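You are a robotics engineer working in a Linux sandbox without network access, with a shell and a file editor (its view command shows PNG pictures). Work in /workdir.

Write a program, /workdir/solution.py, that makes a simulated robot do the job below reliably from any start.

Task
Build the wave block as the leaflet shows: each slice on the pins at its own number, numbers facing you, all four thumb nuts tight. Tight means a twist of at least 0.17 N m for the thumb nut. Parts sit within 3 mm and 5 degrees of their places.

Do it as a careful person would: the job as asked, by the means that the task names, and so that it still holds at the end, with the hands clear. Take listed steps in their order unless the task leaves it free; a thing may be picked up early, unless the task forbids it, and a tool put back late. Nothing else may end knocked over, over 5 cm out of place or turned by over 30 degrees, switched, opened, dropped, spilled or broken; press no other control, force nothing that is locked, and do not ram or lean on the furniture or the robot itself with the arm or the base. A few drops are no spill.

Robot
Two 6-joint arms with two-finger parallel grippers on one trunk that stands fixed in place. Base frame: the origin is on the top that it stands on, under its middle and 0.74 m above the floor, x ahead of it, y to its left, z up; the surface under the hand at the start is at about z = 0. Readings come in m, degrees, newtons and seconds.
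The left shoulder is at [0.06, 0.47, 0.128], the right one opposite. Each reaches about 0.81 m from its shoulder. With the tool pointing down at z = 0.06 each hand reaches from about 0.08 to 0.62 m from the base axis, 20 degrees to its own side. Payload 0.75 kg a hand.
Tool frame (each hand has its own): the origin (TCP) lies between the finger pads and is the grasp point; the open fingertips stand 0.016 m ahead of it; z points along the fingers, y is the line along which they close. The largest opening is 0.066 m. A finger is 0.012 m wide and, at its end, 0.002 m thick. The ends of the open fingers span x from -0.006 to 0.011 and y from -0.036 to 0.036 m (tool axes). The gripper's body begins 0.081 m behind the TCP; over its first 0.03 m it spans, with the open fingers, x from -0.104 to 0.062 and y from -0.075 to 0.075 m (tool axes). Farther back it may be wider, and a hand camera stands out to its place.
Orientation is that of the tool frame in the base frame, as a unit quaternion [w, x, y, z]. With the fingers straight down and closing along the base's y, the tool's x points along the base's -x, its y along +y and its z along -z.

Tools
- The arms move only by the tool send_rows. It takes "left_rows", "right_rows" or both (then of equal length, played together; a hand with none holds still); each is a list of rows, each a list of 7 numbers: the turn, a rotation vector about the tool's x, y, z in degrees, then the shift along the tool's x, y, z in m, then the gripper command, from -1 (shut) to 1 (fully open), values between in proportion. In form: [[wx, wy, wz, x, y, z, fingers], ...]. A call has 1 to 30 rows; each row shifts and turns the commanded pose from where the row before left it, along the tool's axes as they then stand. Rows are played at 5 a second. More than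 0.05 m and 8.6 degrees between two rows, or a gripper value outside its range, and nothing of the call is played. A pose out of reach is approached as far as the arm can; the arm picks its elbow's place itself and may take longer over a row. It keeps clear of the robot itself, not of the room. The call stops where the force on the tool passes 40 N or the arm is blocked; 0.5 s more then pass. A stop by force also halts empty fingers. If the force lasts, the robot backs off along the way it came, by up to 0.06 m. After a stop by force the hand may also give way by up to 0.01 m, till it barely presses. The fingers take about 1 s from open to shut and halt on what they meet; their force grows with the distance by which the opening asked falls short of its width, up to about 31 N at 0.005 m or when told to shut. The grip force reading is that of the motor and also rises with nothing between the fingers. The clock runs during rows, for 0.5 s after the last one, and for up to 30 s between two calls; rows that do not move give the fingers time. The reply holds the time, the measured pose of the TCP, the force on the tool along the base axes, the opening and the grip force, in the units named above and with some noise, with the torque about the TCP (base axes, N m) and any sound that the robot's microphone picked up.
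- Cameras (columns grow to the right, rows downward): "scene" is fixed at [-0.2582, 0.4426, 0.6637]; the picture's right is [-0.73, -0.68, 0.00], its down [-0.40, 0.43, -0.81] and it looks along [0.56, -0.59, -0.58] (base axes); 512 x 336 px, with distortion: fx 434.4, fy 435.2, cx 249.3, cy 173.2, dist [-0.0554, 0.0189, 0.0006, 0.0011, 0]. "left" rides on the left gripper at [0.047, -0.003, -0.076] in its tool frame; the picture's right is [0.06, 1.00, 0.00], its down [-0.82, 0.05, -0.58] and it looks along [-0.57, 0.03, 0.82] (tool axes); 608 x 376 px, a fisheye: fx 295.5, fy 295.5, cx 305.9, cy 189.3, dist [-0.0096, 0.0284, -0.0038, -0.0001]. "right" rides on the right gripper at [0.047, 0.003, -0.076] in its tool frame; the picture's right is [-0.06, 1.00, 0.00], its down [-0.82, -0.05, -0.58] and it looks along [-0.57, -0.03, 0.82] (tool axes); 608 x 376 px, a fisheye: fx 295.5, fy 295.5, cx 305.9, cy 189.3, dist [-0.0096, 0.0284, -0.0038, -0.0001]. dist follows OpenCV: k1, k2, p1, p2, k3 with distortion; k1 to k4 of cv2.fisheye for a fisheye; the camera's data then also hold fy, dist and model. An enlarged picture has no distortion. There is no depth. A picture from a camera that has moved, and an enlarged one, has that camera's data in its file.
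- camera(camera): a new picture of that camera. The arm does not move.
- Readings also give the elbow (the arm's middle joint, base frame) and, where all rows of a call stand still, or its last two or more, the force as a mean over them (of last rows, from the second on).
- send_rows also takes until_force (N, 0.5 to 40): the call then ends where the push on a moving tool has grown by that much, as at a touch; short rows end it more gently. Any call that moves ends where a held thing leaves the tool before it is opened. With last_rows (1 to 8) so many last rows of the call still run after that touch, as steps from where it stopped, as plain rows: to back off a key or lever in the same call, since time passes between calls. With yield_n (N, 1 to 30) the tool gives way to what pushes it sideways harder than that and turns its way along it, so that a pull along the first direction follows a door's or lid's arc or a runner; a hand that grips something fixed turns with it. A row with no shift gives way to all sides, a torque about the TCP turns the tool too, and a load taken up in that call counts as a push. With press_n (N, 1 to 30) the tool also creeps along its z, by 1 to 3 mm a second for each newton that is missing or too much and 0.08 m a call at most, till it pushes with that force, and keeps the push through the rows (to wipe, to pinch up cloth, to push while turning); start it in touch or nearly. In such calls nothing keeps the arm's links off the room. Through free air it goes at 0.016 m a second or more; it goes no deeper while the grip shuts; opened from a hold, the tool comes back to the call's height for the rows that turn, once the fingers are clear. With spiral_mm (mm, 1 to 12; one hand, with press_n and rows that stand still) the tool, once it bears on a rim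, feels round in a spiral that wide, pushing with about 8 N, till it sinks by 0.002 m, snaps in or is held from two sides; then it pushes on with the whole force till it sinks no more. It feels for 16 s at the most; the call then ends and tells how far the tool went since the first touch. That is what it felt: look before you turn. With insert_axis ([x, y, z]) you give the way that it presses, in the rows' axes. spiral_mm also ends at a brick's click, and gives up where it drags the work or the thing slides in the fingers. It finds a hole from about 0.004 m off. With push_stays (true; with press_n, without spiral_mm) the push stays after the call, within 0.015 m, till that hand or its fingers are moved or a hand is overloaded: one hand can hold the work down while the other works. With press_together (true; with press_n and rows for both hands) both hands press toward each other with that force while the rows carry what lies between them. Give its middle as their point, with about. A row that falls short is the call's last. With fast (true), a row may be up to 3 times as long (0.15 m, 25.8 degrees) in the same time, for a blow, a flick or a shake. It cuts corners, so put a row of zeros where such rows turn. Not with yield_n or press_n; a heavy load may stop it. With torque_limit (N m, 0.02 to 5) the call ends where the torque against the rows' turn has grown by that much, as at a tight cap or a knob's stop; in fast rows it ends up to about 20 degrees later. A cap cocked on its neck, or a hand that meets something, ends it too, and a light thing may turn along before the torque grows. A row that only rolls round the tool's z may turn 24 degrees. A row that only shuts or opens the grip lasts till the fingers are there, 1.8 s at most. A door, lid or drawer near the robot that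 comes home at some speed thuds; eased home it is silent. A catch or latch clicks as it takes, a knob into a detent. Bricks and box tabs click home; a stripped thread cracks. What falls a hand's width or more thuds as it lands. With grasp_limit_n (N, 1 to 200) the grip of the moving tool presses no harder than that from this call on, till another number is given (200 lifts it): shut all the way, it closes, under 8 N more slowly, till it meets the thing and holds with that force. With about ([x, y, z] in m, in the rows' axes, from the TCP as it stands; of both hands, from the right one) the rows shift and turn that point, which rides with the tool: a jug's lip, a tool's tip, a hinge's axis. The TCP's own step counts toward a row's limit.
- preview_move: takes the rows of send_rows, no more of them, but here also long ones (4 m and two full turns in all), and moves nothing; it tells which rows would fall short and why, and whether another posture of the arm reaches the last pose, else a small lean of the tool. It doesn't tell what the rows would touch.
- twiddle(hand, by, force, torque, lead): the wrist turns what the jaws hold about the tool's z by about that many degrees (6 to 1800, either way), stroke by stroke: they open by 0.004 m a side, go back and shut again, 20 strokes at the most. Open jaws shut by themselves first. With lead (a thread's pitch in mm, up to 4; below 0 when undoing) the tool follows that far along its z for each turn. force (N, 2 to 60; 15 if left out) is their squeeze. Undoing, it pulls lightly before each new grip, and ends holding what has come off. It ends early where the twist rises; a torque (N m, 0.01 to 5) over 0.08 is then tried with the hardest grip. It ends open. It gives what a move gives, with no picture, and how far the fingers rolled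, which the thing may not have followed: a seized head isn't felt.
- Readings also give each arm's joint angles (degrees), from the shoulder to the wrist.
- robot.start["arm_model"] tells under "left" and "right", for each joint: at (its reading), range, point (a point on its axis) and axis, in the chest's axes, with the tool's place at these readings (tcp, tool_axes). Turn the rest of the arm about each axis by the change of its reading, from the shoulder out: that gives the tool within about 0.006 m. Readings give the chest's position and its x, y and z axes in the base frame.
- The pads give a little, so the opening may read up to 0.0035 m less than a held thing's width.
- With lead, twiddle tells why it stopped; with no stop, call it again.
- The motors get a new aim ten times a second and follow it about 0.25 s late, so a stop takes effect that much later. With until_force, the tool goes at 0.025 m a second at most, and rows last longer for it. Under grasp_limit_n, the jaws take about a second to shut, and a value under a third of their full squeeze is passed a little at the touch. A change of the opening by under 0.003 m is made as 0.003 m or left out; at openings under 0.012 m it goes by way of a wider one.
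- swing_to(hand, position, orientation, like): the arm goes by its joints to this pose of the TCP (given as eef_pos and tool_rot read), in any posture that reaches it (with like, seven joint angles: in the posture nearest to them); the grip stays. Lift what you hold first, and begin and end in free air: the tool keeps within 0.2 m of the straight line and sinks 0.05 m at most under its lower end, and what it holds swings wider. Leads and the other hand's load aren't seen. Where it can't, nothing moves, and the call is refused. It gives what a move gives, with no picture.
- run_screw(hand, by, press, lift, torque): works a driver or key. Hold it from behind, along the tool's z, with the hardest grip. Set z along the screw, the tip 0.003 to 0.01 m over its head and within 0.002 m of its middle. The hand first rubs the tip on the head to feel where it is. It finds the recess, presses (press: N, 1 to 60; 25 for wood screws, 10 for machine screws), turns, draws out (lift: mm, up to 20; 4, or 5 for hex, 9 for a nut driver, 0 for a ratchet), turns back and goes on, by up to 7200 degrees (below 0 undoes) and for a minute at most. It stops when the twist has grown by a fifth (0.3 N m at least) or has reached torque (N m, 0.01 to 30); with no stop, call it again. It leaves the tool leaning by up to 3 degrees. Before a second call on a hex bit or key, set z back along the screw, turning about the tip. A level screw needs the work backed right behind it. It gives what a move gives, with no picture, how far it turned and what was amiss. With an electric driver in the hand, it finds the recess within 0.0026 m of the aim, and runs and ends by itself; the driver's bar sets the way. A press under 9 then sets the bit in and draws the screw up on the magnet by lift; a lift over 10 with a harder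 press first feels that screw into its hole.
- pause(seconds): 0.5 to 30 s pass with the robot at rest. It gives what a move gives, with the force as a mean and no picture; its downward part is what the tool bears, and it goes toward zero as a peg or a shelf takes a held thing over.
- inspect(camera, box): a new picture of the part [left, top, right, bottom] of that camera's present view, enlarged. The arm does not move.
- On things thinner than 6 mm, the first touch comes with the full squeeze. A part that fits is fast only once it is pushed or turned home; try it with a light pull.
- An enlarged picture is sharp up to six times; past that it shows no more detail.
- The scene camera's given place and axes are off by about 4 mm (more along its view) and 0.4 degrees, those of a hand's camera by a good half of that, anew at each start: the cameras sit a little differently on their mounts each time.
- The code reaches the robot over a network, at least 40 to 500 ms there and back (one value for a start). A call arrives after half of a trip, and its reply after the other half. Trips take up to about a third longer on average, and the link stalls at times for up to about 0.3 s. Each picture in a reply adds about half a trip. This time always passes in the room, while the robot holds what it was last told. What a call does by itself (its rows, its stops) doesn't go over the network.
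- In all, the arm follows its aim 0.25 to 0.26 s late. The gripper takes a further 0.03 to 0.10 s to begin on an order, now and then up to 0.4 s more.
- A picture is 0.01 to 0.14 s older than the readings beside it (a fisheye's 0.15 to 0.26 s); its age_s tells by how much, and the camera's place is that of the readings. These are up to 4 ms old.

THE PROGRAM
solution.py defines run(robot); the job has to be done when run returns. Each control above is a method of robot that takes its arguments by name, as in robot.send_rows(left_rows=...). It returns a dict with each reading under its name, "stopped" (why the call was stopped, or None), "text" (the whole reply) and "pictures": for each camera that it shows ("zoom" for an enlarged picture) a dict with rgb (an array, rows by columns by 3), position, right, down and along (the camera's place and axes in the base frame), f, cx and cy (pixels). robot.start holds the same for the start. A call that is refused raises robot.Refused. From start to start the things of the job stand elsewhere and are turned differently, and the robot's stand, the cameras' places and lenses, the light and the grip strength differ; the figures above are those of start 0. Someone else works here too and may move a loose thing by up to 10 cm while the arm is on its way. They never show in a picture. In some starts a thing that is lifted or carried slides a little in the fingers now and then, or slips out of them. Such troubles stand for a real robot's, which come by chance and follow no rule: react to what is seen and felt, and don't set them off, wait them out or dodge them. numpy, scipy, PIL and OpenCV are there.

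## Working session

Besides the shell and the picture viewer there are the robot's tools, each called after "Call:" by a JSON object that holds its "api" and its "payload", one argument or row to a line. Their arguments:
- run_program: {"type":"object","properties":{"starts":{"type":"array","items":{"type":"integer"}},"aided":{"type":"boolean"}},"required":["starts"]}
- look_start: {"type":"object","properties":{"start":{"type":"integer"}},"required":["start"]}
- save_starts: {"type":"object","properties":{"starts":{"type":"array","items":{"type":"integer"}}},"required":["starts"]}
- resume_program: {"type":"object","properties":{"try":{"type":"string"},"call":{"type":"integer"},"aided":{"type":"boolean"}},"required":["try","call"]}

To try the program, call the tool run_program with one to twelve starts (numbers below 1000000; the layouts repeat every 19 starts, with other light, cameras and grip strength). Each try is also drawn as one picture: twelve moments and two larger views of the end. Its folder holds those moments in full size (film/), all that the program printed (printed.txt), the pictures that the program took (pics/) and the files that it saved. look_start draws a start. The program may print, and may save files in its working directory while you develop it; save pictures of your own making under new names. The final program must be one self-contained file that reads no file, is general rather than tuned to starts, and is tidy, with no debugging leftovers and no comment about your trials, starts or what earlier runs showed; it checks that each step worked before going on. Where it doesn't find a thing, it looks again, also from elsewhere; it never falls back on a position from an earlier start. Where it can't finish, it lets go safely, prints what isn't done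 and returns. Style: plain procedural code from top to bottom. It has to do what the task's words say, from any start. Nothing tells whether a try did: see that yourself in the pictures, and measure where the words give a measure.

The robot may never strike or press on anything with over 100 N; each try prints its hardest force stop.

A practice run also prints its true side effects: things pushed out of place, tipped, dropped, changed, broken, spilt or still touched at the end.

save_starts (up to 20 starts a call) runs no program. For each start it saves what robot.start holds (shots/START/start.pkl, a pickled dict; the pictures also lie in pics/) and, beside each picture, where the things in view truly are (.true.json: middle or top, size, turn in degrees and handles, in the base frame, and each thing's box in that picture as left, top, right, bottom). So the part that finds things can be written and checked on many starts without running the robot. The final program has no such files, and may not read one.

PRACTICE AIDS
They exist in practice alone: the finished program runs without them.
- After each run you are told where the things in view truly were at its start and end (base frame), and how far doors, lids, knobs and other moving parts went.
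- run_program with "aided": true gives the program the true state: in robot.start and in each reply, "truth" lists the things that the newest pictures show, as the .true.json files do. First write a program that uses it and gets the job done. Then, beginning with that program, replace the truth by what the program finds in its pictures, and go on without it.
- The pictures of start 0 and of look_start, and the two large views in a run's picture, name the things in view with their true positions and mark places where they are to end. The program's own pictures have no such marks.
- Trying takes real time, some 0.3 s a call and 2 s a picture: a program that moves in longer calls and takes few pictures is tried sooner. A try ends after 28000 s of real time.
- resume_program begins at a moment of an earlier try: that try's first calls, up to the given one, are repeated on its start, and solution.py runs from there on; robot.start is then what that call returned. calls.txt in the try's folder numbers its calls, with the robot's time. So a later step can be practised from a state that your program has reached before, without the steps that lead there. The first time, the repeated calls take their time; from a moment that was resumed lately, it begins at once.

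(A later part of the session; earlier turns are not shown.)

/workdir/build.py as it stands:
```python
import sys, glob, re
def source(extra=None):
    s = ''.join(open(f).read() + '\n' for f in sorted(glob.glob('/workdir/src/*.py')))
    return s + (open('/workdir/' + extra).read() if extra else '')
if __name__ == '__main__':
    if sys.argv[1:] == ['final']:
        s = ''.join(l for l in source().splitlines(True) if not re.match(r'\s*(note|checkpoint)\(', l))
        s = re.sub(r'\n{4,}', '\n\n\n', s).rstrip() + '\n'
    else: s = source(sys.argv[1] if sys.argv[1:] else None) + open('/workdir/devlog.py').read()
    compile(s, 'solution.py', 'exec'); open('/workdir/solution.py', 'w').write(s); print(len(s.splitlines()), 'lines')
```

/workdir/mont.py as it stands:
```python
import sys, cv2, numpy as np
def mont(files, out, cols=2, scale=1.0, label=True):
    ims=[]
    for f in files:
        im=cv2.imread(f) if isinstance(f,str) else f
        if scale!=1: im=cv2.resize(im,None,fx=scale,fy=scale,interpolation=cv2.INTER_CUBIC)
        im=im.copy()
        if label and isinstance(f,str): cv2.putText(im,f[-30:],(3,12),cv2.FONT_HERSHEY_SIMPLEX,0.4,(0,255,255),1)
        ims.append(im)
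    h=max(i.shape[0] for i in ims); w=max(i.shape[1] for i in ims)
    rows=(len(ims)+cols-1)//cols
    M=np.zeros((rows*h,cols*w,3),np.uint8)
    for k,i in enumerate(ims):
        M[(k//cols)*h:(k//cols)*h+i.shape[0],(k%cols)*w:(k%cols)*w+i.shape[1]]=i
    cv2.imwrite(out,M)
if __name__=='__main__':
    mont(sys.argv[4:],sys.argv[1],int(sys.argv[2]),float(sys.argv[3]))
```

```bash
cd /workdir && cat src/70_plan.py
```

```text
# ---------------------------------------------------------------- choosing grasps

def new_grasp(point, yaw, lean, width, cost, seats):
    """The pads meet the part at this point of its frame; seats tells if it can be put in place like that."""
    pose = frame(point, pointing(yaw, lean)) @ frame(-PAD)
    return {"pose": pose, "width": width, "lean": lean, "side": 0, "cost": cost, "seats": seats}


def with_side_leans(grasps):
    """These grasps on a low part, and dearer ones for which the hand comes leaning sideways, as beside the leaflet."""
    return [dict(grasp, side=side, cost=grasp["cost"] + abs(side) / 3) for side in (0, -12, 12) for grasp in grasps]


def approach_of(grasp):
    """A grasp with the pose at which the hand comes to it; the part rolls into line with the pads as they shut."""
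    lift = abs(math.sin(math.radians(grasp["side"]))) * (grasp["width"] / 2 + TIGHT_SLACK)
    return dict(grasp, pose=grasp["pose"] @ frame(PAD - [0, 0, lift], turn("x", grasp["side"])) @ frame(-PAD))


def low_grip(lean):
    """The height at which the pads take a low part, so that the fingertips just stay off what it lies on."""
    return 0.002 + 0.006 * (math.cos(math.radians(lean)) + abs(math.sin(math.radians(lean))))


def tipping_grasps(part):
    """Grasps on a fallen part; those that lean far enough the right way can tip it into its next lie."""
    up, _, point, width = LIES[part["kind"]][part["lie"]]
    next_up = LIES[part["kind"]][next_lie(part)][0]
    hinge, angle = unit(np.cross(up, next_up)), math.degrees(math.acos(np.dot(up, next_up)))
    sides = [(yaw, point, width) for yaw in range(0, 360, 30 if up[2] == -1 else 180)]
    if part["kind"] == "nut" and not up[2]:
        sides += [(yaw, (0.002, 0, NUT_HEIGHT / 2), NUT_HEIGHT) for yaw in (90, 270)]
    axes, grasps = np.array([np.cross(hinge, up), hinge, up]).T, []
    for yaw, point, width in sides:
        for lean in (0, -12, 12, -25, 25, -37, 37, -45, 45, -53, 53):
            tips = yaw % 180 == 0 and abs(angle - (-lean if yaw else lean)) < 60
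            grasp = new_grasp((0, 0, 0), yaw, lean, width, abs(lean) / 100, tips)
            grasps.append(dict(grasp, pose=frame(point, axes) @ grasp["pose"]))
    return grasps


def grasps_of(part):
    grasps, leans = [], (0, -12, 12, -25, 25, -40, 40, -52, 52)
    if part["lie"]:
        grasps = tipping_grasps(part)
    elif part["kind"] == "slice":
        low = WAVE[part["number"] - 1:part["number"] + 1].min() if part["number"] else WAVE.min()
        for lean in leans:
            for height in (0.032, 0.044):
                cost, seats = abs(lean + 12) / 25 + (height - 0.032) * 30, -25 <= lean <= 0
                grasps += [new_grasp((0, 0, height), yaw, lean, 2 * SLICE_HALF_BODY, cost, seats and yaw == 180)
                           for yaw in (0, 180)]
            grasps += [new_grasp((0, 0, low - 0.016), yaw, lean, 2 * SLICE_HALF_THICKNESS, 1 + abs(lean) / 25, False)
                       for yaw in (90, 270)]
    elif part["kind"] == "spacer":
        grasps = [new_grasp((0, side * y, low_grip(lean)), 180 - side * 90, lean, 2 * SPACER_HALF_WIDTH,
                            abs(lean) / 25 + abs(y - 0.01) * 30, True)
                  for side in (-1, 1) for lean in (*leans, -32, 32) for y in (0, -0.03, 0.024, 0.033)]
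    elif part["kind"] == "bar":
        grasps = [new_grasp((0, y, low_grip(lean)), yaw, lean, 2 * BAR_HALF_WIDTH, abs(lean) / 25 + abs(y) * 60, False)
                  for yaw in (90, 270) for lean in leans for y in (0, -0.02, 0.02)]
    else:
        for yaw in range(0, 360, 15):
            grasps.append(new_grasp(pointing(yaw) @ PAD * [1, 1, 0] + [0, 0, 0.009], yaw, 0, 2 * NUT_RADIUS, 0.0, True))
            grasps += [new_grasp((0, 0, low_grip(lean)), yaw, lean, 2 * NUT_RADIUS, abs(lean) / 25, False)
                       for lean in leans[1:]]
    return with_side_leans(grasps) if part["kind"] in ("spacer", "bar") else grasps


def opening_for(grasp, slack):
    return min(grasp["width"] + 2 * slack, FULL_GAP)


def strain_of(arm, tool):
    """What it costs to work at this pose: near the joints' limits, stretched out, or where it has failed before."""
    joints, above = joints_for(arm, tool, 3.0), joints_for(arm, raised(tool, 0.045))
    if joints is None or above is None or above[2] < 22 or tool[2, 2] > -0.5:
        return np.inf
    spare = np.minimum(joints - JOINT_LOW, JOINT_HIGH - joints).min()
    failures = sum(np.abs(joints - failed).max() < 6 for failed in arm["failures"])
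    bent_wrist = abs(joints[5]) / 300 + abs(joints[3]) / 90
    return max(0.0, 1 - spare / 20) + max(0.0, 52 - joints[2]) / 4 + bent_wrist + 3 * failures


def rate_grasps(job, arm, part, pose, grasps, slack, bodies, least=0.0025):
    """The cost of each grasp on the part at this pose, with the fingers open by slack; inf where it won't do."""
    tools, own = [pose @ grasp["pose"] for grasp in grasps], [(part["shape"]["solids"], pose)]
    costs = np.array([grasp["cost"] + strain_of(arm, tool) for grasp, tool in zip(grasps, tools)])
    for gap in {opening_for(grasp, slack) for grasp in grasps}:
        chosen = [index for index in np.nonzero(costs < np.inf)[0] if opening_for(grasps[index], slack) == gap]
        if chosen:
            poses, skin = [tools[index] for index in chosen], hand_skin(job, gap)
            room, low = clearances(job, poses, skin, bodies)
            fits = (room > least) & (low > 0.0015) & (distances(carried(poses, skin), own).min(1) > 0.6 * slack)
            fits &= distances(carried(poses, job["palm skin"]), job["room"][:1], 0.03).min(1) > TRAVEL_ROOM + 0.008
            costs[chosen] += np.where(fits, 5 * np.clip(1 - room / 0.012, 0, 1) ** 2, np.inf)
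    return costs


def rate_picks(job, part, grasps, slack, bodies):
    """For each hand, the cost of each grasp on the part where it lies."""
    approaches = [approach_of(grasp) for grasp in grasps]
    return {hand: rate_grasps(job, job["arms"][hand], part, part["pose"], approaches, slack, bodies) for hand in HANDS}


def free_spots(job, part, lie, bodies):
    """Poses on the bare table for setting the part down to lie like this, with a cost for each place."""
    grid = level_grid(0.12, 0.5, -0.46, 0.3, 0, 0.02).reshape(-1, 3)
    turns = {"slice": range(0, 360, 30), "spacer": range(0, 180, 15), "bar": [0, -20, 20], "nut": [0]}
    yaws = range(0, 360, 30) if part["lie"] else turns[part["kind"]]
    rest = rest_of(part["shape"], LIES[part["kind"]][lie][0])
    reach = np.max([np.linalg.norm((grid - arm["shoulder"])[:, :2], axis=1) for arm in job["arms"].values()], axis=0)
    outline = carry(rest, part["shape"]["skin"])
    outline = outline[outline[:, 2] < 0.008]
    grid_room = distances(grid + [0, 0, 0.005], bodies + job["room"], 0.06)
    spots = []
    for yaw in yaws:
        poses = [upright(x, y, 0, yaw) for x, y, _ in grid[grid_room > 0.02]]
        room = clearances(job, poses, outline + [0, 0, 0.002], bodies)[0]
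        costs = np.maximum(reach - 0.5, 0)[grid_room > 0.02] * 12 + (0.06 - grid_room[grid_room > 0.02]) * 40
        spots += [(cost, pose @ rest) for cost, pose, free in zip(costs, poses, room) if free > 0.012]
    return sorted(spots, key=lambda spot: spot[0])


def poses_between(start, end, pace):
    shift, angle = apart(start, end)
    count = int(max(shift / pace, angle / 3.0)) + 1
    return [blend(start, end, (index + 1) / count) for index in range(count)]


def over_seat(job, part, goal):
    """The pose from which a part is lowered onto its goal: over its pins or studs, and a little off the slices."""
    aside = {"slice": (0.007, 0, 0), "bar": (0, math.copysign(0.006, carry(inverse(job["plate"]), goal[:3, 3])[1]), 0)}
    return frame(job["plate"][:3, :3] @ aside.get(part["kind"], (0, 0, 0))) @ raised(goal, ENTRY[part["kind"]] + 0.013)


def bar_way(job, part, start, end, bodies):
    """A bar's poses up, across and down to the end, high enough to clear everything; or None."""
    stations = [levelled(start)] + poses_between(levelled(start), levelled(end), 0.02)
    heights, needs = np.arange(0.035, 0.2, 0.015), []
    for index, station in enumerate(stations):
        room = clearances(job, [raised(station, height) for height in heights], part["shape"]["skin"], bodies)[0]
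        if room[-1] < TRAVEL_ROOM:
            return None
        gone = min(index, len(stations) - 1 - index) * 0.02
        needs.append(max([min(0.035 + gone, TRAVEL_HEIGHT), *(heights[room < TRAVEL_ROOM] + 0.015)]))
    needs = np.array([start[2, 3]] + needs + [end[2, 3]])
    needs = np.max([needs[:-2], needs[1:-1], needs[2:]], axis=0)
    needs = np.minimum(np.maximum.accumulate(needs), np.maximum.accumulate(needs[::-1])[::-1])
    corners = [start] + [raised(station, need) for station, need in zip(stations, needs)]
    way = [pose for first, second in zip(corners, corners[1:]) for pose in poses_between(first, second, 0.021)]
    return way + way[-1:] + poses_between(way[-1], end, 0.012)


def left_end_first(pose):
    return pose if pose[1, 1] > 0 else pose @ upright(0, 0, 0, 180)


def rate_pair(job, part, pose, goal, slack, bodies):
    """The cost of taking a bar from this pose to its goal by both ends, and each hand's grasp for it."""
    pose, total, chosen, way = left_end_first(pose), 0.0, {}, None
    for hand, side in zip(HANDS, (1, -1)):
        arm = job["arms"][hand]
        grasps = [new_grasp((0, side * (STUD_X + 0.002), low_grip(lean)), 180 + side * 90, lean, 2 * BAR_HALF_WIDTH,
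                            abs(lean + 5) / 25, True) for lean in (12, 0, -12, -25, -40)]
        costs = rate_grasps(job, arm, part, pose, grasps, slack, bodies)
        if costs.min() < np.inf:
            costs += rate_grasps(job, arm, part, goal, grasps, SEAT_SLACK, bodies)
            way = way or bar_way(job, part, pose, over_seat(job, part, goal), bodies)
        for index in np.nonzero(costs < np.inf)[0]:
            tools = [step @ grasps[index]["pose"] for step in way or ()]
            path = [joints_for(arm, tool, 2.0) for tool in tools]
            if (not way or any(joints is None or joints[2] < 27 for joints in path)
                    or clearances(job, tools, hand_skin(job, 2 * BAR_HALF_WIDTH), bodies)[0].min() < 0.003):
                costs[index] = np.inf
        total, chosen[hand] = total + costs.min(), grasps[costs.argmin()]
        if total == np.inf:
            break
    return total, chosen


def plan_strokes(job, arm, seat, bodies):
    """The longest stroke that the open fingers have room for round a nut's seat: its cost, first pose and angle."""
    bearing = math.degrees(math.atan2(*(seat[:2, 3] - arm["shoulder"][:2])[::-1]))
    tools = [frame(seat[:3, 3] + [0, 0, NUT_TOOL_HEIGHT], pointing(bearing - angle)) for angle in range(-150, 151, 5)]
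    room = clearances(job, tools, hand_skin(job, NUT_GAP), bodies)[0]
    sideways = clearances(job, [raised(tool, 0.005) for tool in tools], hand_skin(job, NUT_GAP), bodies)[0]
    for least in (0.003, 0.001):
        for stroke in STROKES:
            count = stroke // 5 + 3
            starts = [first for first in range(len(tools) - count) if room[first:first + count].min() > least]
            if starts:
                first = max(starts, key=lambda at: sideways[at:at + count].min() - 1e-5 * abs(at + count / 2 - 30))
                return strain_of(arm, tools[first + count // 2]) + 45 / stroke, tools[first], stroke
    return np.inf, None, 0


def rate_seats(job, arm, part, goal, grasps, bodies):
    """The cost of each grasp for putting the part in its place with one hand."""
    costs, seating = np.full(len(grasps), np.inf), [index for index, grasp in enumerate(grasps) if grasp["seats"]]
    if part["kind"] == "nut" and not part["lie"]:
        costs[seating] = plan_strokes(job, arm, goal, bodies)[0]
    elif seating:
        costs[seating] = rate_grasps(job, arm, part, goal, [grasps[index] for index in seating], SEAT_SLACK, bodies)
        costs += 60 * max(0.0, np.linalg.norm((goal[:3, 3] - arm["shoulder"])[:2]) - STEADY_REACH)
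    return costs


def plan_move(job, part, goals, slack, direct=True):
    """How to get the part to one of its goals: the hands' grasps, and the goal or a spot on the way; or None."""
    part["pose"] = left_end_first(at_rest(part)) if part["kind"] == "bar" else at_rest(part)
    arms, grasps, bodies = job["arms"], grasps_of(part), bodies_of(resting(job), part)
    picks = rate_picks(job, part, grasps, slack, bodies)
    seats, plans, way = {}, [(np.inf, {})], "tip" if part["lie"] else "seat"
    if part["lie"]:
        goals = [spot for _, spot in free_spots(job, part, next_lie(part), bodies)[:48]]
    for hand, arm in arms.items():
        costs = np.array([rate_seats(job, arm, part, goal, grasps, bodies) for goal in goals])
        seats[hand], total = costs.min(0), picks[hand] + costs
        row, index = np.unravel_index(total.argmin(), total.shape)
        plans.append((total[row, index], {"grasps": {hand: grasps[index]}, "goal": goals[row], "way": way}))
    least = min(costs.min() for costs in seats.values())
    if part["kind"] == "bar":
        least = 2.0
        cost, pair = rate_pair(job, part, part["pose"], goals[0], slack, bodies)
        plans.append((cost, {"grasps": pair, "goal": goals[0], "way": "seat"}))
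    plans = plans if direct else plans[:1]
    if min(costs.min() for costs in picks.values()) + min(least, 50.0) + REGRASP_COST < min(plan[0] for plan in plans):
        plans += plans_by_table(job, part, goals[0], grasps, bodies, picks, seats)
    cost, plan = min(plans, key=lambda plan: plan[0])
    note('plan', name_of(part), part['pose'][:2,3], 'cost', float(cost), *([plan['way'], plan['goal'][:2,3], [(h, g['lean'], g['side'], round(g['width']*1000)) for h,g in plan['grasps'].items()]] if plan else []))
    return dict(plan, part=part, slack=slack) if cost < np.inf else None


def cheapest_grasp(job, part, spot, grasps, bodies, costs):
    """The best of the grasps that have a finite cost for a hand so far, when used at the spot too."""
    best = np.inf, None
    for hand, own in costs.items():
        chosen = [index for index in np.argsort(own)[:14] if own[index] < np.inf]
        if chosen:
            total = own[chosen] + rate_grasps(job, job["arms"][hand], part, spot, [grasps[index] for index in chosen],
                                              PICK_SLACK, bodies, 0.005)
            if total.min() < best[0]:
                best = total.min(), {hand: grasps[chosen[total.argmin()]]}
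    return best


def plans_by_table(job, part, goal, grasps, bodies, picks, seats):
    """Ways that set the part down first: where it can be taken for seating, or at least taken anew."""
    plans, complete = [], 0
    for spot_cost, spot in free_spots(job, part, part["lie"], bodies)[:500]:
        if complete >= 25:
            break
        if apart(spot, part["pose"])[0] < 0.015 and apart(spot, part["pose"])[1] < 20:
            continue
        if part["kind"] == "bar":
            second = rate_pair(job, part, spot, goal, PICK_SLACK, bodies)[0]
        else:
            second = cheapest_grasp(job, part, spot, grasps, bodies, seats)[0]
        if second == np.inf and len(plans) >= 25:
            continue
        first, chosen = cheapest_grasp(job, part, spot, grasps, bodies, picks)
        if first < np.inf:
            complete += second < np.inf
            plans.append((REGRASP_COST + spot_cost + first + min(second, 50.0),
                          {"grasps": chosen, "goal": spot, "way": "table"}))
    return plans


def plan_slide(job, part, slack):
    """A grasp anywhere on a bar that lies too close to things, and a freer pose to slide it to; or None."""
    bodies, pose = bodies_of(resting(job), part), part["pose"]
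    grasps = [new_grasp((0, y, low_grip(lean)), yaw, lean, 2 * BAR_HALF_WIDTH, abs(lean) / 25 + abs(y) * 5, False)
              for yaw in (90, 270) for lean in (0, -12, 12, -25, 25) for y in np.linspace(-0.156, 0.156, 13)]
    grasps = with_side_leans(grasps)
    picks = rate_picks(job, part, grasps, slack, bodies)
    outline = part["shape"]["skin"][part["shape"]["skin"][:, 2] > 0.008]
    plans = [(np.inf, None)]
    for across in (-0.03, -0.015, 0.015, 0.03):
        for along in (0.0, -0.04, 0.04):
            way = poses_between(pose, pose @ frame((across, along, 0)), 0.005)
            room = clearances(job, [pose] + way, outline, bodies)[0]
            if room.min() > min(room[0], 0.004) - 0.001 and room[-1] > room[0] + 0.004:
                cost, chosen = cheapest_grasp(job, part, way[-1], grasps, bodies, picks)
                plans.append((cost + 300 * (0.02 - room[-1]) + 10 * abs(along),
                              {"part": part, "grasps": chosen, "goal": way[-1], "way": "slide", "slack": slack}))
    cost, plan = min(plans, key=lambda plan: plan[0])
    note('slide', cost, plan and [(plan['goal']-pose)[:2,3], [(h, g['lean'], g['side'], float(g['pose'][1,3])) for h,g in plan['grasps'].items()]])
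    return plan if cost < np.inf else None


def seat_of(kind, index):
    """Where a part belongs, in the plate's frame; index counts the places of its kind."""
    if kind == "slice":
        return frame((pin_x(index + 1), 0, PLATE_HEIGHT))
    if kind == "spacer":
        return frame(((-STUD_X, STUD_X)[index], 0, PLATE_HEIGHT))
    if kind == "bar":
        return upright(0, (-ROW_HALF_SPACING, ROW_HALF_SPACING)[index], PLATE_HEIGHT + FOOT_HEIGHT, 90)
    x, y = ((-1, -1), (1, 1), (-1, 1), (1, -1))[index]
    return frame((x * STUD_X, y * ROW_HALF_SPACING, PLATE_HEIGHT + 2 * FOOT_HEIGHT))


def goals_of(job, kind, index):
    """The poses in the room at which a part sits on its place."""
    yaws = [0, 180] if kind == "spacer" else [0]
    return [job["plate"] @ seat_of(kind, index) @ upright(0, 0, 0, yaw) for yaw in yaws]


def parts_for(job, kind, index):
    """The loose parts that fit a place, the handiest first."""
    parts = loose_parts(job, kind)
    if kind == "slice" or not parts:
        return [part for part in parts if part["number"] == index + 1] or [part for part in parts if part["lie"]]
    seats = [goals_of(job, kind, later)[0][:2, 3] for later in range(index, KIT[kind])][:len(parts)]
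    squares = [[np.sum((part["pose"][:2, 3] - seat) ** 2) for part in parts] for seat in seats]
    first = linear_sum_assignment(squares)[1][0]
    return parts[first:] + parts[:first]


def plan_next(job, kind, index):
    """The next move toward filling a place; if the part is hemmed in, a neighbour goes first. None if there is none."""
    parts, goals = parts_for(job, kind, index), goals_of(job, kind, index)
    for slack in (PICK_SLACK, TIGHT_SLACK):
        for part in parts:
            plan = plan_move(job, part, goals, slack)
            if plan:
                return plan
    for part in parts:
        plan = plan_slide(job, part, TIGHT_SLACK) if kind == "bar" else None
        if plan:
            return plan
        outline = carry(part["pose"], part["shape"]["skin"])
        gaps = [(distances(outline, bodies_of([other]), 0.08).min(), other)
                for other in loose_parts(job) if other is not part]
        for gap, other in sorted(gaps, key=lambda near: near[0]):
            later = goals_of(job, other["kind"], (other["number"] or KIT[other["kind"]]) - 1)
            plan = plan_move(job, other, later, TIGHT_SLACK, direct=False) if gap < 0.06 else None
            if plan:
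                return plan
    return None
```

```bash
cd /workdir/runs/042_start249/pics && python3 ../../../mont.py ../../../v.png 3 0.75 418_left.png 421_left.png 431_left.png 436_left.png 439_left.png 442_right.png 446_right.png 451_right.png 456_right.png 459_right.png 462_left.png 465_right.png 468_left.png 472_right.png 482_right.png
```

```text
(no output)
```

View /workdir/v.png

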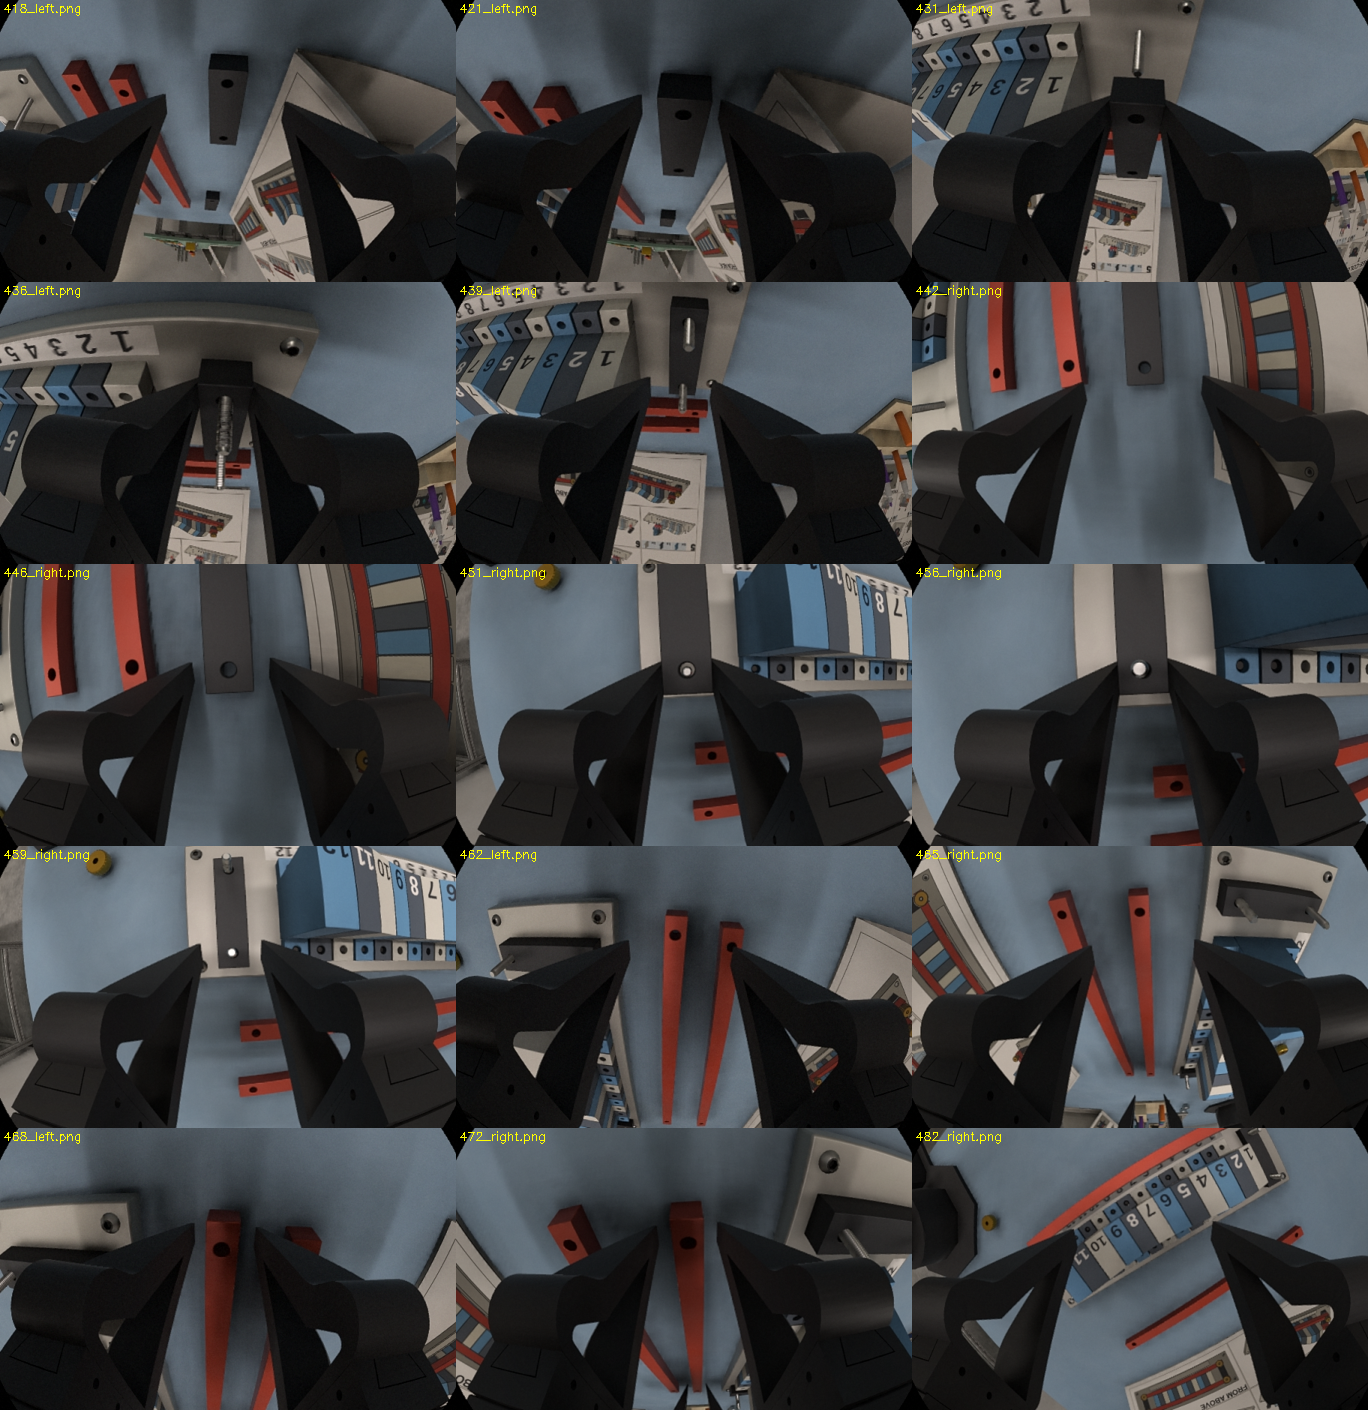

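```bash
cd /workdir/runs/042_start249/pics && python3 ../../../mont.py ../../../v.png 3 0.75 484_right.png 486_right.png 489_right.png 491_right.png 495_right.png 500_right.png 505_right.png 508_right.png 514_right.png 521_right.png 524_right.png 528_right.png 533_right.png 536_right.png 540_right.png
```

```text
(no output)
```

View /workdir/v.png

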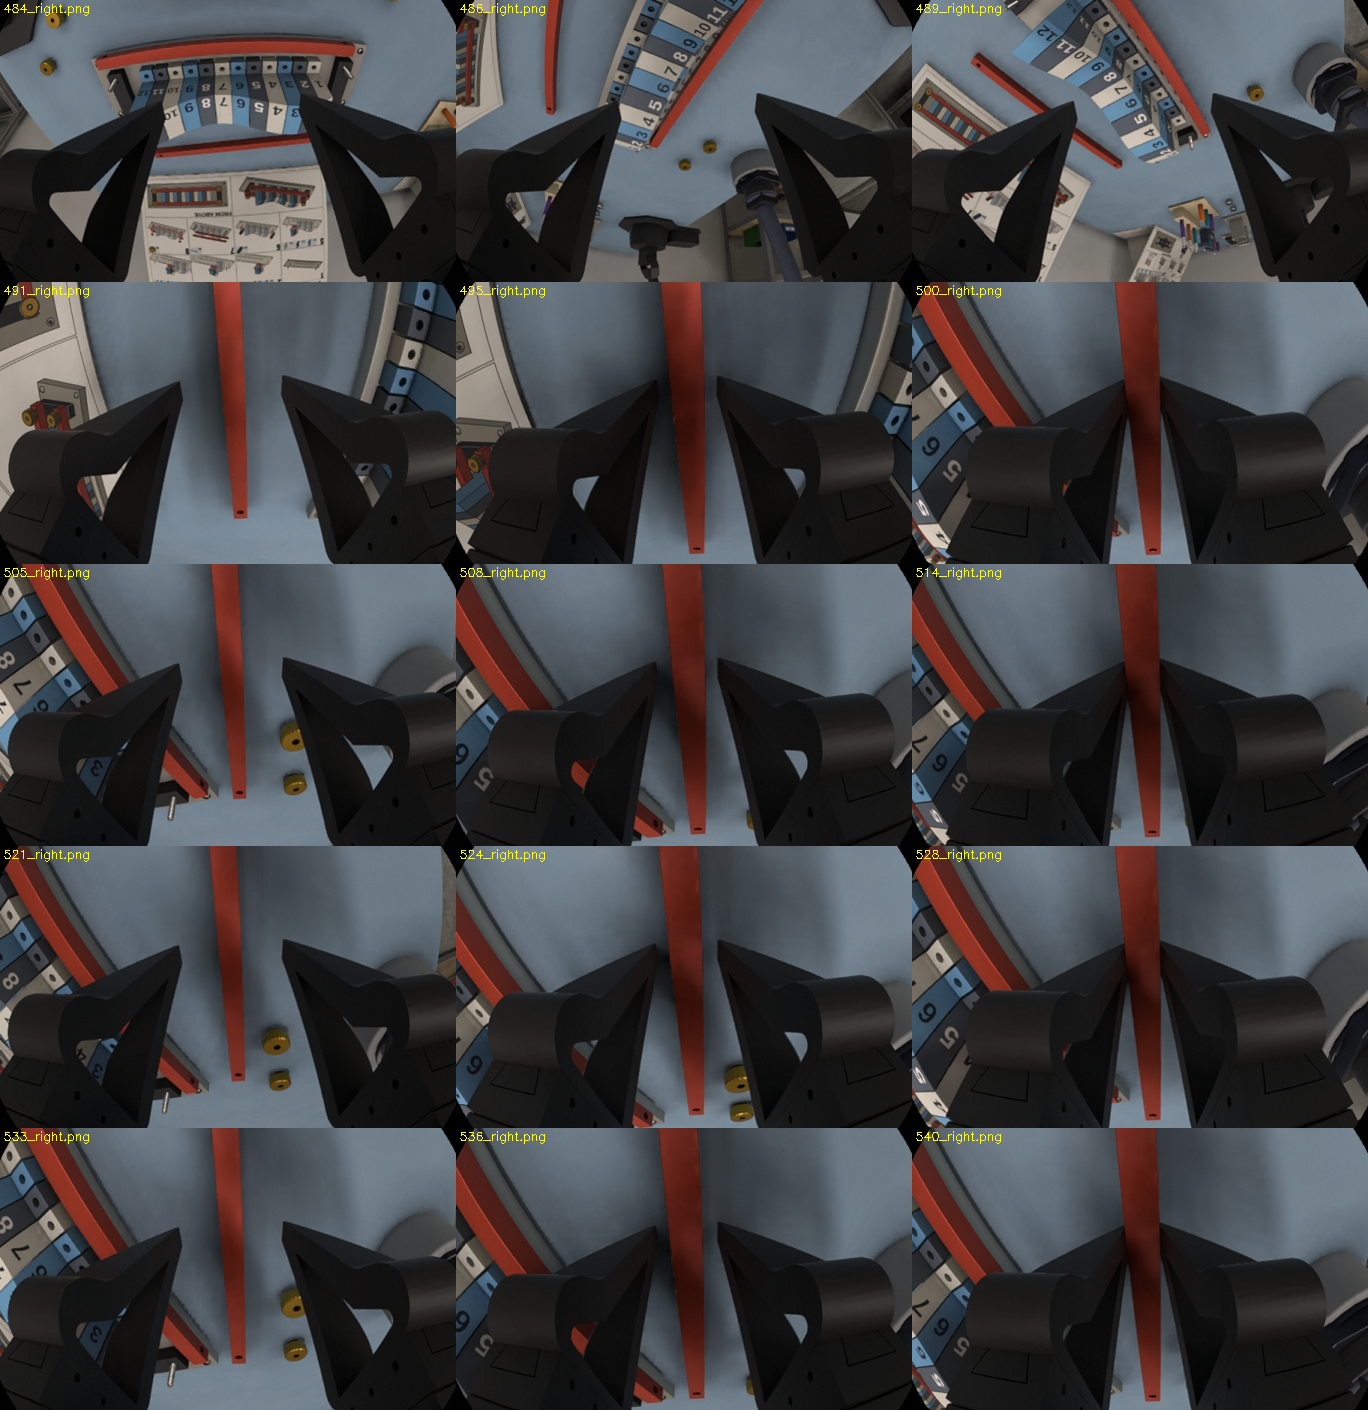

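```bash
cd /workdir && cp solution.py final_042.py && python3 build.py && cat devlog.py && cat x12.py && cat src/60_find.py
```

```text
2603 lines

# ======== development wrapper (not part of the final program)
import pickle as _pickle, time as _time, traceback as _tb
_LOG = []; _NOTES = []
def lens_rays(lens, pixels):
    a = (pixels[..., 0] - lens["cx"]) / lens["f"]
    b = (pixels[..., 1] - lens["cy"]) / lens.get("fy", lens["f"])
    if lens.get("model") != "fisheye":
        return unit(np.stack([a, b, np.ones_like(a)], -1))
    bent = np.hypot(a, b) + 1e-12
    angle, k = bent, lens["dist"]
    for _ in range(6):
        square = angle * angle
        angle = bent / (1 + square * (k[0] + square * (k[1] + square * (k[2] + square * k[3]))))
    return np.stack([a * np.sin(angle) / bent, b * np.sin(angle) / bent, np.cos(angle)], -1)


def ground_points(view, pixels, height):
    """Where the rays through these pixels meet a level plane."""
    rays = lens_rays(view["lens"], np.asarray(pixels, float)) @ view["pose"][:3, :3].T
    eye = view["pose"][:3, 3]
    return eye + rays * ((height - eye[2]) / np.minimum(rays[..., 2], -1e-3))[..., None]


def name_of(part):
    return f"slice {part['number']}" if part["number"] else f"a {part['kind']}"


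def note(*a):
    s = ' '.join(np.array2string(np.asarray(x), precision=2, suppress_small=True, max_line_width=200) if isinstance(x, (np.ndarray, tuple)) else ('%.2f' % x if isinstance(x, float) else str(x)) for x in a)
    _NOTES.append('[%d] %s' % (len(_LOG), s))
    if globals().get('ECHO'): print(_NOTES[-1])
    else: open('notes.txt', 'a').write(_NOTES[-1] + '\n')
def _strip(r):
    e = dict(r); e['pictures'] = {c: {a: b for a, b in p.items() if a != 'rgb'} for c, p in r['pictures'].items()}; e['text'] = r.get('text', '')[-600:]
    return e
class _Spy:
    def __init__(s, robot): s._r = robot; s.start = robot.start; s.Refused = robot.Refused
    def __getattr__(s, name):
        def f(**k):
            try: r = getattr(s._r, name)(**k)
            except s.Refused as e:
                _LOG.append({'call': name, 'args': k, 'refused': str(e)}); note('REFUSED', name, str(e)[:200]); raise
            _LOG.append({'call': name, 'args': k, 'reply': _strip(r), 'real': _time.time(), 'cpu': _time.process_time()})
            if r.get('stopped'): note('stopped:', str(r['stopped'])[:150])
            return r
        return f
def checkpoint(job, name):
    note('checkpoint', name)
    if not globals().get('ECHO'): _pickle.dump({k: v for k, v in job.items() if k not in ('robot', 'views')}, open('job_%s_%d.pkl' % (name, len(_LOG)), 'wb'))
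_run = run
def run(robot):
    t0 = _time.time()
    try: _run(_Spy(robot))
    except Exception: print(_tb.format_exc()[-900:]); note(_tb.format_exc())
    finally:
        _pickle.dump({'log': _LOG, 'start': _strip(robot.start)}, open('log.pkl', 'wb'))
        print('calls', len(_LOG), 'real', int(_time.time() - t0), 'cpu', int(_time.process_time()))
def load_job(robot, path):
    job = _pickle.load(open(path, 'rb')); job['robot'] = robot; job['views'] = []; take_readings(job, robot.start); return job
def resume_job(robot):
    import glob, pickle
    best=None
    for f in open('/workdir/resume_from.txt').read().split():
        j=pickle.load(open('/workdir/'+f,'rb'))
        e=sum(np.abs(j['arms'][h]['read'][:3,3]-robot.start[h+'_eef_pos']).sum() for h in HANDS)
        if best is None or e<best[0]: best=e,f
    print(best)
    job=load_job(robot,'/workdir/'+best[1])
    for a in job['arms'].values(): lose_aim(a)
    return job
def run(robot):
    job=resume_job(robot)
    for kind, index in [(kind, index) for kind, count in KIT.items() for index in range(count)]:
        if len(placed_parts(job, kind)) > index: continue
        if not install(job, kind, index): note('GAVE UP'); break
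    for again in (False, True, True):
        for nut in placed_parts(job, "nut"):
            if not (again and nut["tight"]):
                go_over(job, nut)
    clear_hands(job); print(left_undone(job))

# ---------------------------------------------------------------- finding the parts

def tones_of(colours):
    """Red against blue, green against both, and brightness, all as logarithms."""
    red, green, blue = np.moveaxis(np.log(colours + 4), -1, 0)
    return np.stack([red - blue, green - (red + blue) / 2, green], -1)


def learn_table_tone(job, hand):
    """The commonest colour that this hand's camera has seen around the plate is the table's."""
    grid = level_grid(0.08, 0.5, -0.5, 0.3, 0, 0.004)
    grid = grid[~np.all(np.abs(carry(inverse(job["plate"]), grid)[..., :2]) < (0.2, 0.08), axis=-1)]
    tones = []
    for view in job["views"]:
        if view["hand"] == hand:
            pixels = pixels_of(view, grid)
            tones.append(tones_of(sample(view["image"], pixels)[sample(view["clear"], pixels, True) > 0]))
    tones = np.vstack(tones)
    tone = np.median(tones, axis=0)
    for width in (0.15, 0.08, 0.05):
        tone = np.median(tones[np.abs(tones[:, 0] - tone[0]) < width], axis=0)
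    job["arms"][hand]["table tone"] = tone.astype(np.float32)


def colour_maps(job, view):
    """For each pixel, how surely it shows the bare table, something red and something of brass."""
    if "colours" not in view:
        warmth, green, light = np.moveaxis(tones_of(view["image"]) - job["arms"][view["hand"]]["table tone"], -1, 0)
        smooth = cv2.GaussianBlur(warmth, (0, 0), 1.0)
        table = np.clip(np.minimum((0.06 - smooth) / 0.03, (smooth + 0.12) / 0.05), 0, 1)
        table *= np.clip((light + 0.65) / 0.2, 0, 1) * (np.abs(green) < 0.1)
        table = cv2.morphologyEx(table, cv2.MORPH_OPEN, np.ones((3, 3), np.uint8))
        warm = np.clip((warmth - 0.6) / 0.3, 0, 1)
        maps = np.dstack([table, warm * (green < -0.1), warm * (green > 0.05), np.ones_like(table)])
        view["colours"] = np.round(maps * view["clear"][..., None] * 255).astype(np.uint8)
    return view["colours"]


def gather(job, views, grid):
    """For each point: how surely it is free, how red and how brassy it looks, and how often it was seen."""
    free, sums = np.zeros(grid.shape[:-1], np.float32), np.zeros(grid.shape[:-1] + (4,), np.float32)
    for view in views:
        seen = sample(colour_maps(job, view), pixels_of(view, grid)) / np.float32(255)
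        free = np.maximum(free, seen[..., 0])
        sums += seen
    shares = sums[..., :3] / np.maximum(sums[..., 3:], 1)
    return 0.7 * free + 0.3 * np.minimum(2 * shares[..., 0], 1), shares[..., 1], shares[..., 2], sums[..., 3]


def block_pattern(half_x, half_y, yaw, rim_weight=0.8):
    """Weights that average a block's footprint and take off the average of a rim around it."""
    reach = int((math.hypot(half_x, half_y) + 0.012) / MAP_CELL)
    cells = (np.indices((2 * reach + 1,) * 2).transpose(1, 2, 0) - reach) * MAP_CELL
    local = np.abs(cells @ turn("z", yaw)[:2, :2])
    beyond = np.maximum(local[..., 0] - half_x, local[..., 1] - half_y)
    inside, rim = np.clip(0.3 - beyond / MAP_CELL, 0, 1), (beyond > 0.002) & (beyond < 0.009)
    return (inside / inside.sum() - rim_weight * rim / rim.sum()).astype(np.float32)


def likely_places(grid, layers, yaws, least, most=30):
    """The best places of a stack of blocks; a layer is (map, weight, half_x, half_y, shift along y)."""
    scores = []
    for yaw in yaws:
        score = 0
        for occupied, weight, half_x, half_y, shift in layers:
            match = cv2.filter2D(occupied, -1, block_pattern(half_x, half_y, yaw), borderType=cv2.BORDER_REPLICATE)
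            cells = np.round(turn("z", yaw)[:2, 1] * -shift / MAP_CELL).astype(int)
            score = score + weight * np.roll(match, cells, (0, 1))
        scores.append(score)
    best, which = np.max(scores, axis=0), np.argmax(scores, axis=0)
    peaks = np.argwhere((best >= cv2.dilate(best, np.ones((7, 7), np.uint8))) & (best > least))
    places = [(best[x, y], upright(*grid[x, y, :2], 0, yaws[which[x, y]])) for x, y in peaks]
    return sorted(places, key=lambda place: -place[0])[:most]


def best_views(views, shape, pose, blockers, count):
    """The views that show most of a thing at this pose, and largest."""
    points = carry(pose, shape["points"][::4])
    rated = []
    for view in views:
        eye = view["pose"][:3, 3]
        seen = sample(view["clear"], pixels_of(view, points), True) > 0
        if seen.mean() > 0.3:
            share = np.mean(seen & ~hidden(points, eye, blockers))
            sight = eye - pose[:3, 3]
            rated.append((share ** 2 * view["lens"]["f"] * sight[2] / (sight @ sight), share, view))
    return [view for _, share, view in sorted(rated, key=lambda rate: -rate[0])[:count] if share > 0.3]


def slid_to_ends(job, views, part, pose, blockers):
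    """A bar's long edges fit anywhere along it, so its pose is slid to where the views show the red to end."""
    if part["kind"] != "bar":
        return pose
    ys, shifts = np.arange(-0.32, 0.32, 0.002), np.arange(-0.15, 0.151, 0.002)
    line, wrong, reds = carry(pose, ys[:, None] * [0, 1, 0] + [0, 0, FOOT_HEIGHT / 2]), 200 * np.abs(shifts), 0
    for view in views:
        eye, pixels = view["pose"][:3, 3], pixels_of(view, line)
        sights = np.abs((line - eye) @ pose[:3, :3])
        seen = (sample(view["clear"], pixels, True) > 0) & ~hidden(line, eye, blockers)
        red = sample(colour_maps(job, view)[..., 1], pixels) > 127
        covered = np.abs(ys - shifts[:, None]) < BAR_HALF_LENGTH + BAR_HALF_WIDTH * sights[:, 1] / sights[:, ::2].max(1)
        wrong = wrong + (covered != red) @ (seen * (0.5 + 0.5 * red) / np.sum(sights ** 2, axis=1))
        reds += np.sum(seen & red)
    return pose @ frame((0, shifts[wrong.argmin()] * (reds > 15), 0))


def fit_in_views(job, views, part, guess, blockers, sigma):
    """One pose for all good views, then each view's own; returns the pose, its support and the own fits."""
    shape = part["shape"]
    views = best_views(views, shape, guess, blockers, 4)
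    if not views:
        return guess, 0.0, []
    guess = slid_to_ends(job, views, part, guess, blockers)
    pose = fit_pose(views, shape, guess, sigma, blockers, (6, 4, 3, 2))["pose"]
    fits = [(view, fit_pose([view], shape, pose, spread(1.2, 0.5), blockers, (2.5, 1.5))) for view in views]
    supports = sorted(fit["support"] * min(1.0, fit["count"] / 25) for _, fit in fits)
    return pose, float(np.mean(supports[-2:])), [(view, fit["pose"]) for view, fit in fits]


def number_pattern(number):
    """The print on a slice's top, in cells of 1 mm over x and y, without the outermost millimetre."""
    canvas = np.zeros((176, 72), np.float32)
    text = str(number)
    size = 1.0 if len(text) == 1 else 0.76
    for index, figure in enumerate(text):
        middle = (9 + 7.4 * (index - (len(text) - 1) / 2), 9)
        strokes = [np.int32(np.round((np.array(stroke) * size + middle) * 4 - 0.5)) for stroke in FIGURES[figure]]
        cv2.polylines(canvas, strokes, False, 1.0, round(8 * size))
    pattern = cv2.GaussianBlur(cv2.resize(canvas, (18, 44), interpolation=cv2.INTER_AREA), (0, 0), 0.6).T[1:-1, 1:-1]
    return pattern if number % 3 == 2 else -pattern


def number_scores(job, view, pose, blockers):
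    """How well the top of a slice at this pose matches each number, as it stands and turned round."""
    scores = np.zeros((12, 2))
    grid = level_grid(-0.0075, 0.008, -0.0205, 0.021, 0, 0.001)
    for number in range(1, 13):
        grid[..., 2] = np.interp(grid[..., 0] / SLICE_HALF_THICKNESS, (-1, 1), WAVE[number - 1:number + 1])
        pattern = number_pattern(number)
        for flip in (0, 1):
            points = carry(pose @ upright(0, 0, 0, 180 * flip), grid)
            pixels = pixels_of(view, points)
            seen = sample(view["clear"], pixels, True) > 0
            if seen[:, :18].mean() < 0.7 or hidden(points[8, 4:14:3], view["pose"][:3, 3], blockers).any():
                continue
            tones = tones_of(sample(view["image"], pixels)[seen]) - job["arms"][view["hand"]]["table tone"]
            match = np.corrcoef(tones[:, 2] + 1e-6 * pattern[seen], pattern[seen])[0, 1]
            scores[number - 1, flip] = match - 2 * max(abs(np.median(tones[:, 0]) - SLICE_WARMTH[number % 3]) - 0.06, 0)
    return scores


def new_part(job, kind, pose, number=None, lie=0):
    """A thing at a pose; lie tells in which of its kind's ways it lies, 0 for upright."""
    return {"kind": kind, "number": number, "shape": job["shapes"][number or kind], "pose": pose, "lie": lie,
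            "rest": pose, "place": None, "bound for": None, "doubtful": False, "misread": False}


def laid_part(job, kind, lie, spot):
    """A part as it would lie on a spot of the table."""
    return new_part(job, kind, spot @ rest_of(job["shapes"][kind], LIES[kind][lie][0]), lie=lie)


def next_lie(part):
    return LIES[part["kind"]][part["lie"]][1]


def at_rest(part):
    return lying_like(part["pose"], part["rest"])


def forget(job, part):
    job["parts"] = [other for other in job["parts"] if other is not part]


def overlap(first, second, depth):
    """Whether two parts would run into each other by more than this depth."""
    for one, other in ((first, second), (second, first)):
        corners = np.vstack([solid["corners"] for solid in one["shape"]["solids"]])
        inner = corners.mean(0) + np.linspace(0, 0.9, 10)[:, None, None] * (corners - corners.mean(0))
        points = carry(inverse(other["pose"]) @ one["pose"], inner.reshape(-1, 3))
        for solid in other["shape"]["solids"]:
            if np.any((points @ solid["planes"][:, :3].T + solid["planes"][:, 3]).max(1) < -depth):
                return True
    return False


def candidates_in(job, views, area, fallen):
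    """What may lie in an area (x0, x1, y0, y1), the likeliest first: kind, spot and ways to lie there (lie, yaw)."""
    grid = level_grid(*area, 0, MAP_CELL).astype(np.float32)
    free, red, brass, seen = gather(job, views, grid + np.float32([0, 0, 0.009]))
    low, high = (1 - free) * (seen > 0.5), 1 - gather(job, views, grid + np.float32([0, 0, 0.04]))[0]
    yaws = np.arange(0, 180, 7.5)
    standing = [(low, 0.5, SLICE_HALF_THICKNESS, SLICE_HALF_FOOT, 0),
                (high, 0.5, SLICE_HALF_THICKNESS, SLICE_HALF_BODY, 0)]
    flat = [(low, 0.5, SLICE_HALF_FOOT, FOOT_HEIGHT / 2, -0.021), (low, 0.7, SLICE_HALF_BODY, 0.02, 0.007)]
    spacer = [(low * (1 - red), 1.0, SPACER_HALF_WIDTH, SPACER_HALF_LENGTH, 0),
              (high, -0.4, SLICE_HALF_THICKNESS, SLICE_HALF_BODY, 0)]
    stacks = [("slice", standing, yaws, [(0, 0)]),
              ("spacer", spacer, yaws, [(0, 0), (2, 90)]),
              ("bar", [(red, 1.0, BAR_HALF_WIDTH, BAR_HALF_LENGTH, 0)], np.arange(0, 180, 2.0), [(0, 0)]),
              ("nut", [(brass, 1.0, 0.85 * NUT_RADIUS, 0.85 * NUT_RADIUS, 0)], [0.0],
               [(0, 0), (2, 0)] + [(lie, yaw) for lie in (1, 3) for yaw in range(0, 360, 20)])]
    stacks += [("slice", flat, np.arange(0, 360, 7.5), [(1, 0)])] if fallen else []
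    found = [(score, kind, spot, ways if fallen else ways[:1]) for kind, layers, turns, ways in stacks
             for score, spot in likely_places(grid, layers, turns, 0.3, 2 * KIT[kind] + 8)]
    return [candidate[1:] for candidate in sorted(found, key=lambda candidate: -candidate[0])]


def examine(job, views, part, others):
    """The part as fitted near its pose, with its number and the support that the views give it."""
    blockers, sigma = bodies_of(others), level_spread(part["pose"], 5, 5)
    part["pose"], support, fits = fit_in_views(job, views, part, part["pose"], blockers, sigma)
    if part["kind"] == "slice" and not part["lie"] and support > 0.4:
        scores = np.sort([number_scores(job, view, pose, blockers) for view, pose in fits], axis=0)
        scores = 0.8 * scores[-1] + 0.2 * scores[-2:].mean(0)
        index, flip = np.unravel_index(np.argmax(scores), scores.shape)
        part.update(number=int(index) + 1, shape=job["shapes"][index + 1])
        part["pose"] = part["pose"] @ upright(0, 0, 0, 180 * flip)
        support = min(support, scores.max())
    return dict(part, support=0.0 if part["lie"] and len(fits) < 2 else support)


def lacking(parts, kind):
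    return KIT[kind] - sum(part["kind"] == kind for part in parts)


def search(job, views, area, known, fallen):
    """The parts that these views show in an area, besides the known ones; with fallen, also such as aren't upright."""
    found, candidates = [], candidates_in(job, views, area, fallen)
    jogs = [(x, y, yaw) for x in (0, 0.005, -0.005) for y in (0, 0.007, -0.007) for yaw in (0, 10, -10)]
    jogs = [upright(x, y, 0, yaw) for x, y, yaw in sorted(jogs, key=np.count_nonzero)]
    for tries, least, most in ((jogs[:1], 0.72, np.inf), (jogs[:7], 0.6, np.inf), (jogs[7:], 0.6, 3)):
        for kind, spot, ways in candidates:
            others = known + found + job["fixtures"]
            if kind == "nut" and distances(spot[:3, 3], bodies_of(job["fixtures"][:1])) < 0.002:
                spot = raised(spot, PLATE_HEIGHT)
            guesses = [laid_part(job, kind, lie, spot @ jog @ upright(0, 0, 0, yaw))
                       for jog in (tries if lacking(others, kind) else ()) for lie, yaw in ways]
            if not guesses or not most or any(overlap(guesses[0], other, 0.005) for other in others):
                continue
            most -= 1
            part = max((examine(job, views, guess, others) for guess in guesses), key=lambda part: part["support"])
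            taken = part["number"] and any(other["number"] == part["number"] for other in others)
            if part["support"] > least and not taken and not any(overlap(part, other, 0.002) for other in others):
                found.append(part)
    return found


def find_leaflet(job, views):
    """The leaflet behind the plate as a fixture, or None."""
    grid = level_grid(0.3, 0.8, -0.6, 0.3, 0.002, MAP_CELL).astype(np.float32)
    occupied = cv2.morphologyEx(1 - gather(job, views, grid)[0], cv2.MORPH_CLOSE, np.ones((3, 3), np.uint8))
    layers = [(occupied, 0.5, LEAFLET_HALF_WIDTH, depth, depth) for depth in (0.02, 0.05)]
    shape, best = job["shapes"]["leaflet"], (0.35, None)
    for _, guess in likely_places(grid, layers, np.arange(-120, -59, 2.0), 0.3, 1):
        fit = fit_pose(views, shape, guess, spread((8, 8, 0.5), (1, 0.2, 2)), (), (8, 6, 4, 3))
        note('  leaflet', guess[:2,3], fit['pose'][:2,3], yaw_of(fit['pose']), fit['support'])
        if fit["support"] > best[0]:
            best = fit["support"], new_part(job, "leaflet", upright(*fit["pose"][:2, 3], 0, yaw_of(fit["pose"])))
    return best[1]


def masked(job, views, bodies):
    """The views with these bodies struck out of them."""
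    views = [dict(view, colours=colour_maps(job, view).copy(), clear=view["clear"].copy()) for view in views]
    for view in views:
        for solids, pose in bodies:
            paint(view, solids[:4], pose, view["clear"], 0, 3)
        view["colours"][view["clear"] == 0] = 0
    return views


def map_clutter(job, views):
    """Heights of whatever else stands on the table, as far as the views tell them."""
    grid = level_grid(*WORK_AREA, 0, CLUTTER_CELL).astype(np.float32)
    views = masked(job, views, bodies_of(resting(job)) + job["room"][1:])
    free, _, _, seen = gather(job, views, grid + np.float32([0, 0, 0.012]))
    standing = cv2.morphologyEx(np.uint8((free < 0.3) & (seen > 0.5)), cv2.MORPH_OPEN, np.ones((3, 3), np.uint8)) > 0
    job["standing"] = standing * np.float32(0.025)
    for height in np.arange(0.025, 0.16, 0.015):
        standing &= gather(job, views, grid + np.float32([0, 0, height]))[0] < 0.5
        job["standing"][standing] = height + 0.015
    # What no view sees past, at any height, all the way to the map's side, is the floor beside the table.
    _, patches = cv2.connectedComponents(np.uint8(job["standing"] > 0))
    for patch in set(patches[:, [0, -1]].ravel()) - {0}:
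        if standing[patches == patch].mean() > 0.8:
            job["standing"][(patches == patch) & (grid[..., 0] < 0.62)] = 0
    clear_clutter(job, [])


def clear_clutter(job, views):
    """Strike from the clutter what is a known thing after all, and where these views show the bare table."""
    grid = level_grid(*WORK_AREA, 0.008, CLUTTER_CELL).astype(np.float32)
    cells = np.nonzero(job["standing"])
    if len(cells[0]):
        known = distances(grid[cells], bodies_of(resting(job)) + job["room"], 0.03) < 0.022
        job["standing"][cells] *= ~known & (gather(job, views, grid[cells])[0] < 0.5)
    job["standing"] *= cv2.morphologyEx(np.uint8(job["standing"] > 0), cv2.MORPH_OPEN, np.ones((3, 3), np.uint8))
    job["clutter"] = cv2.dilate(job["standing"], cv2.getStructuringElement(cv2.MORPH_ELLIPSE, (5, 5)))
```

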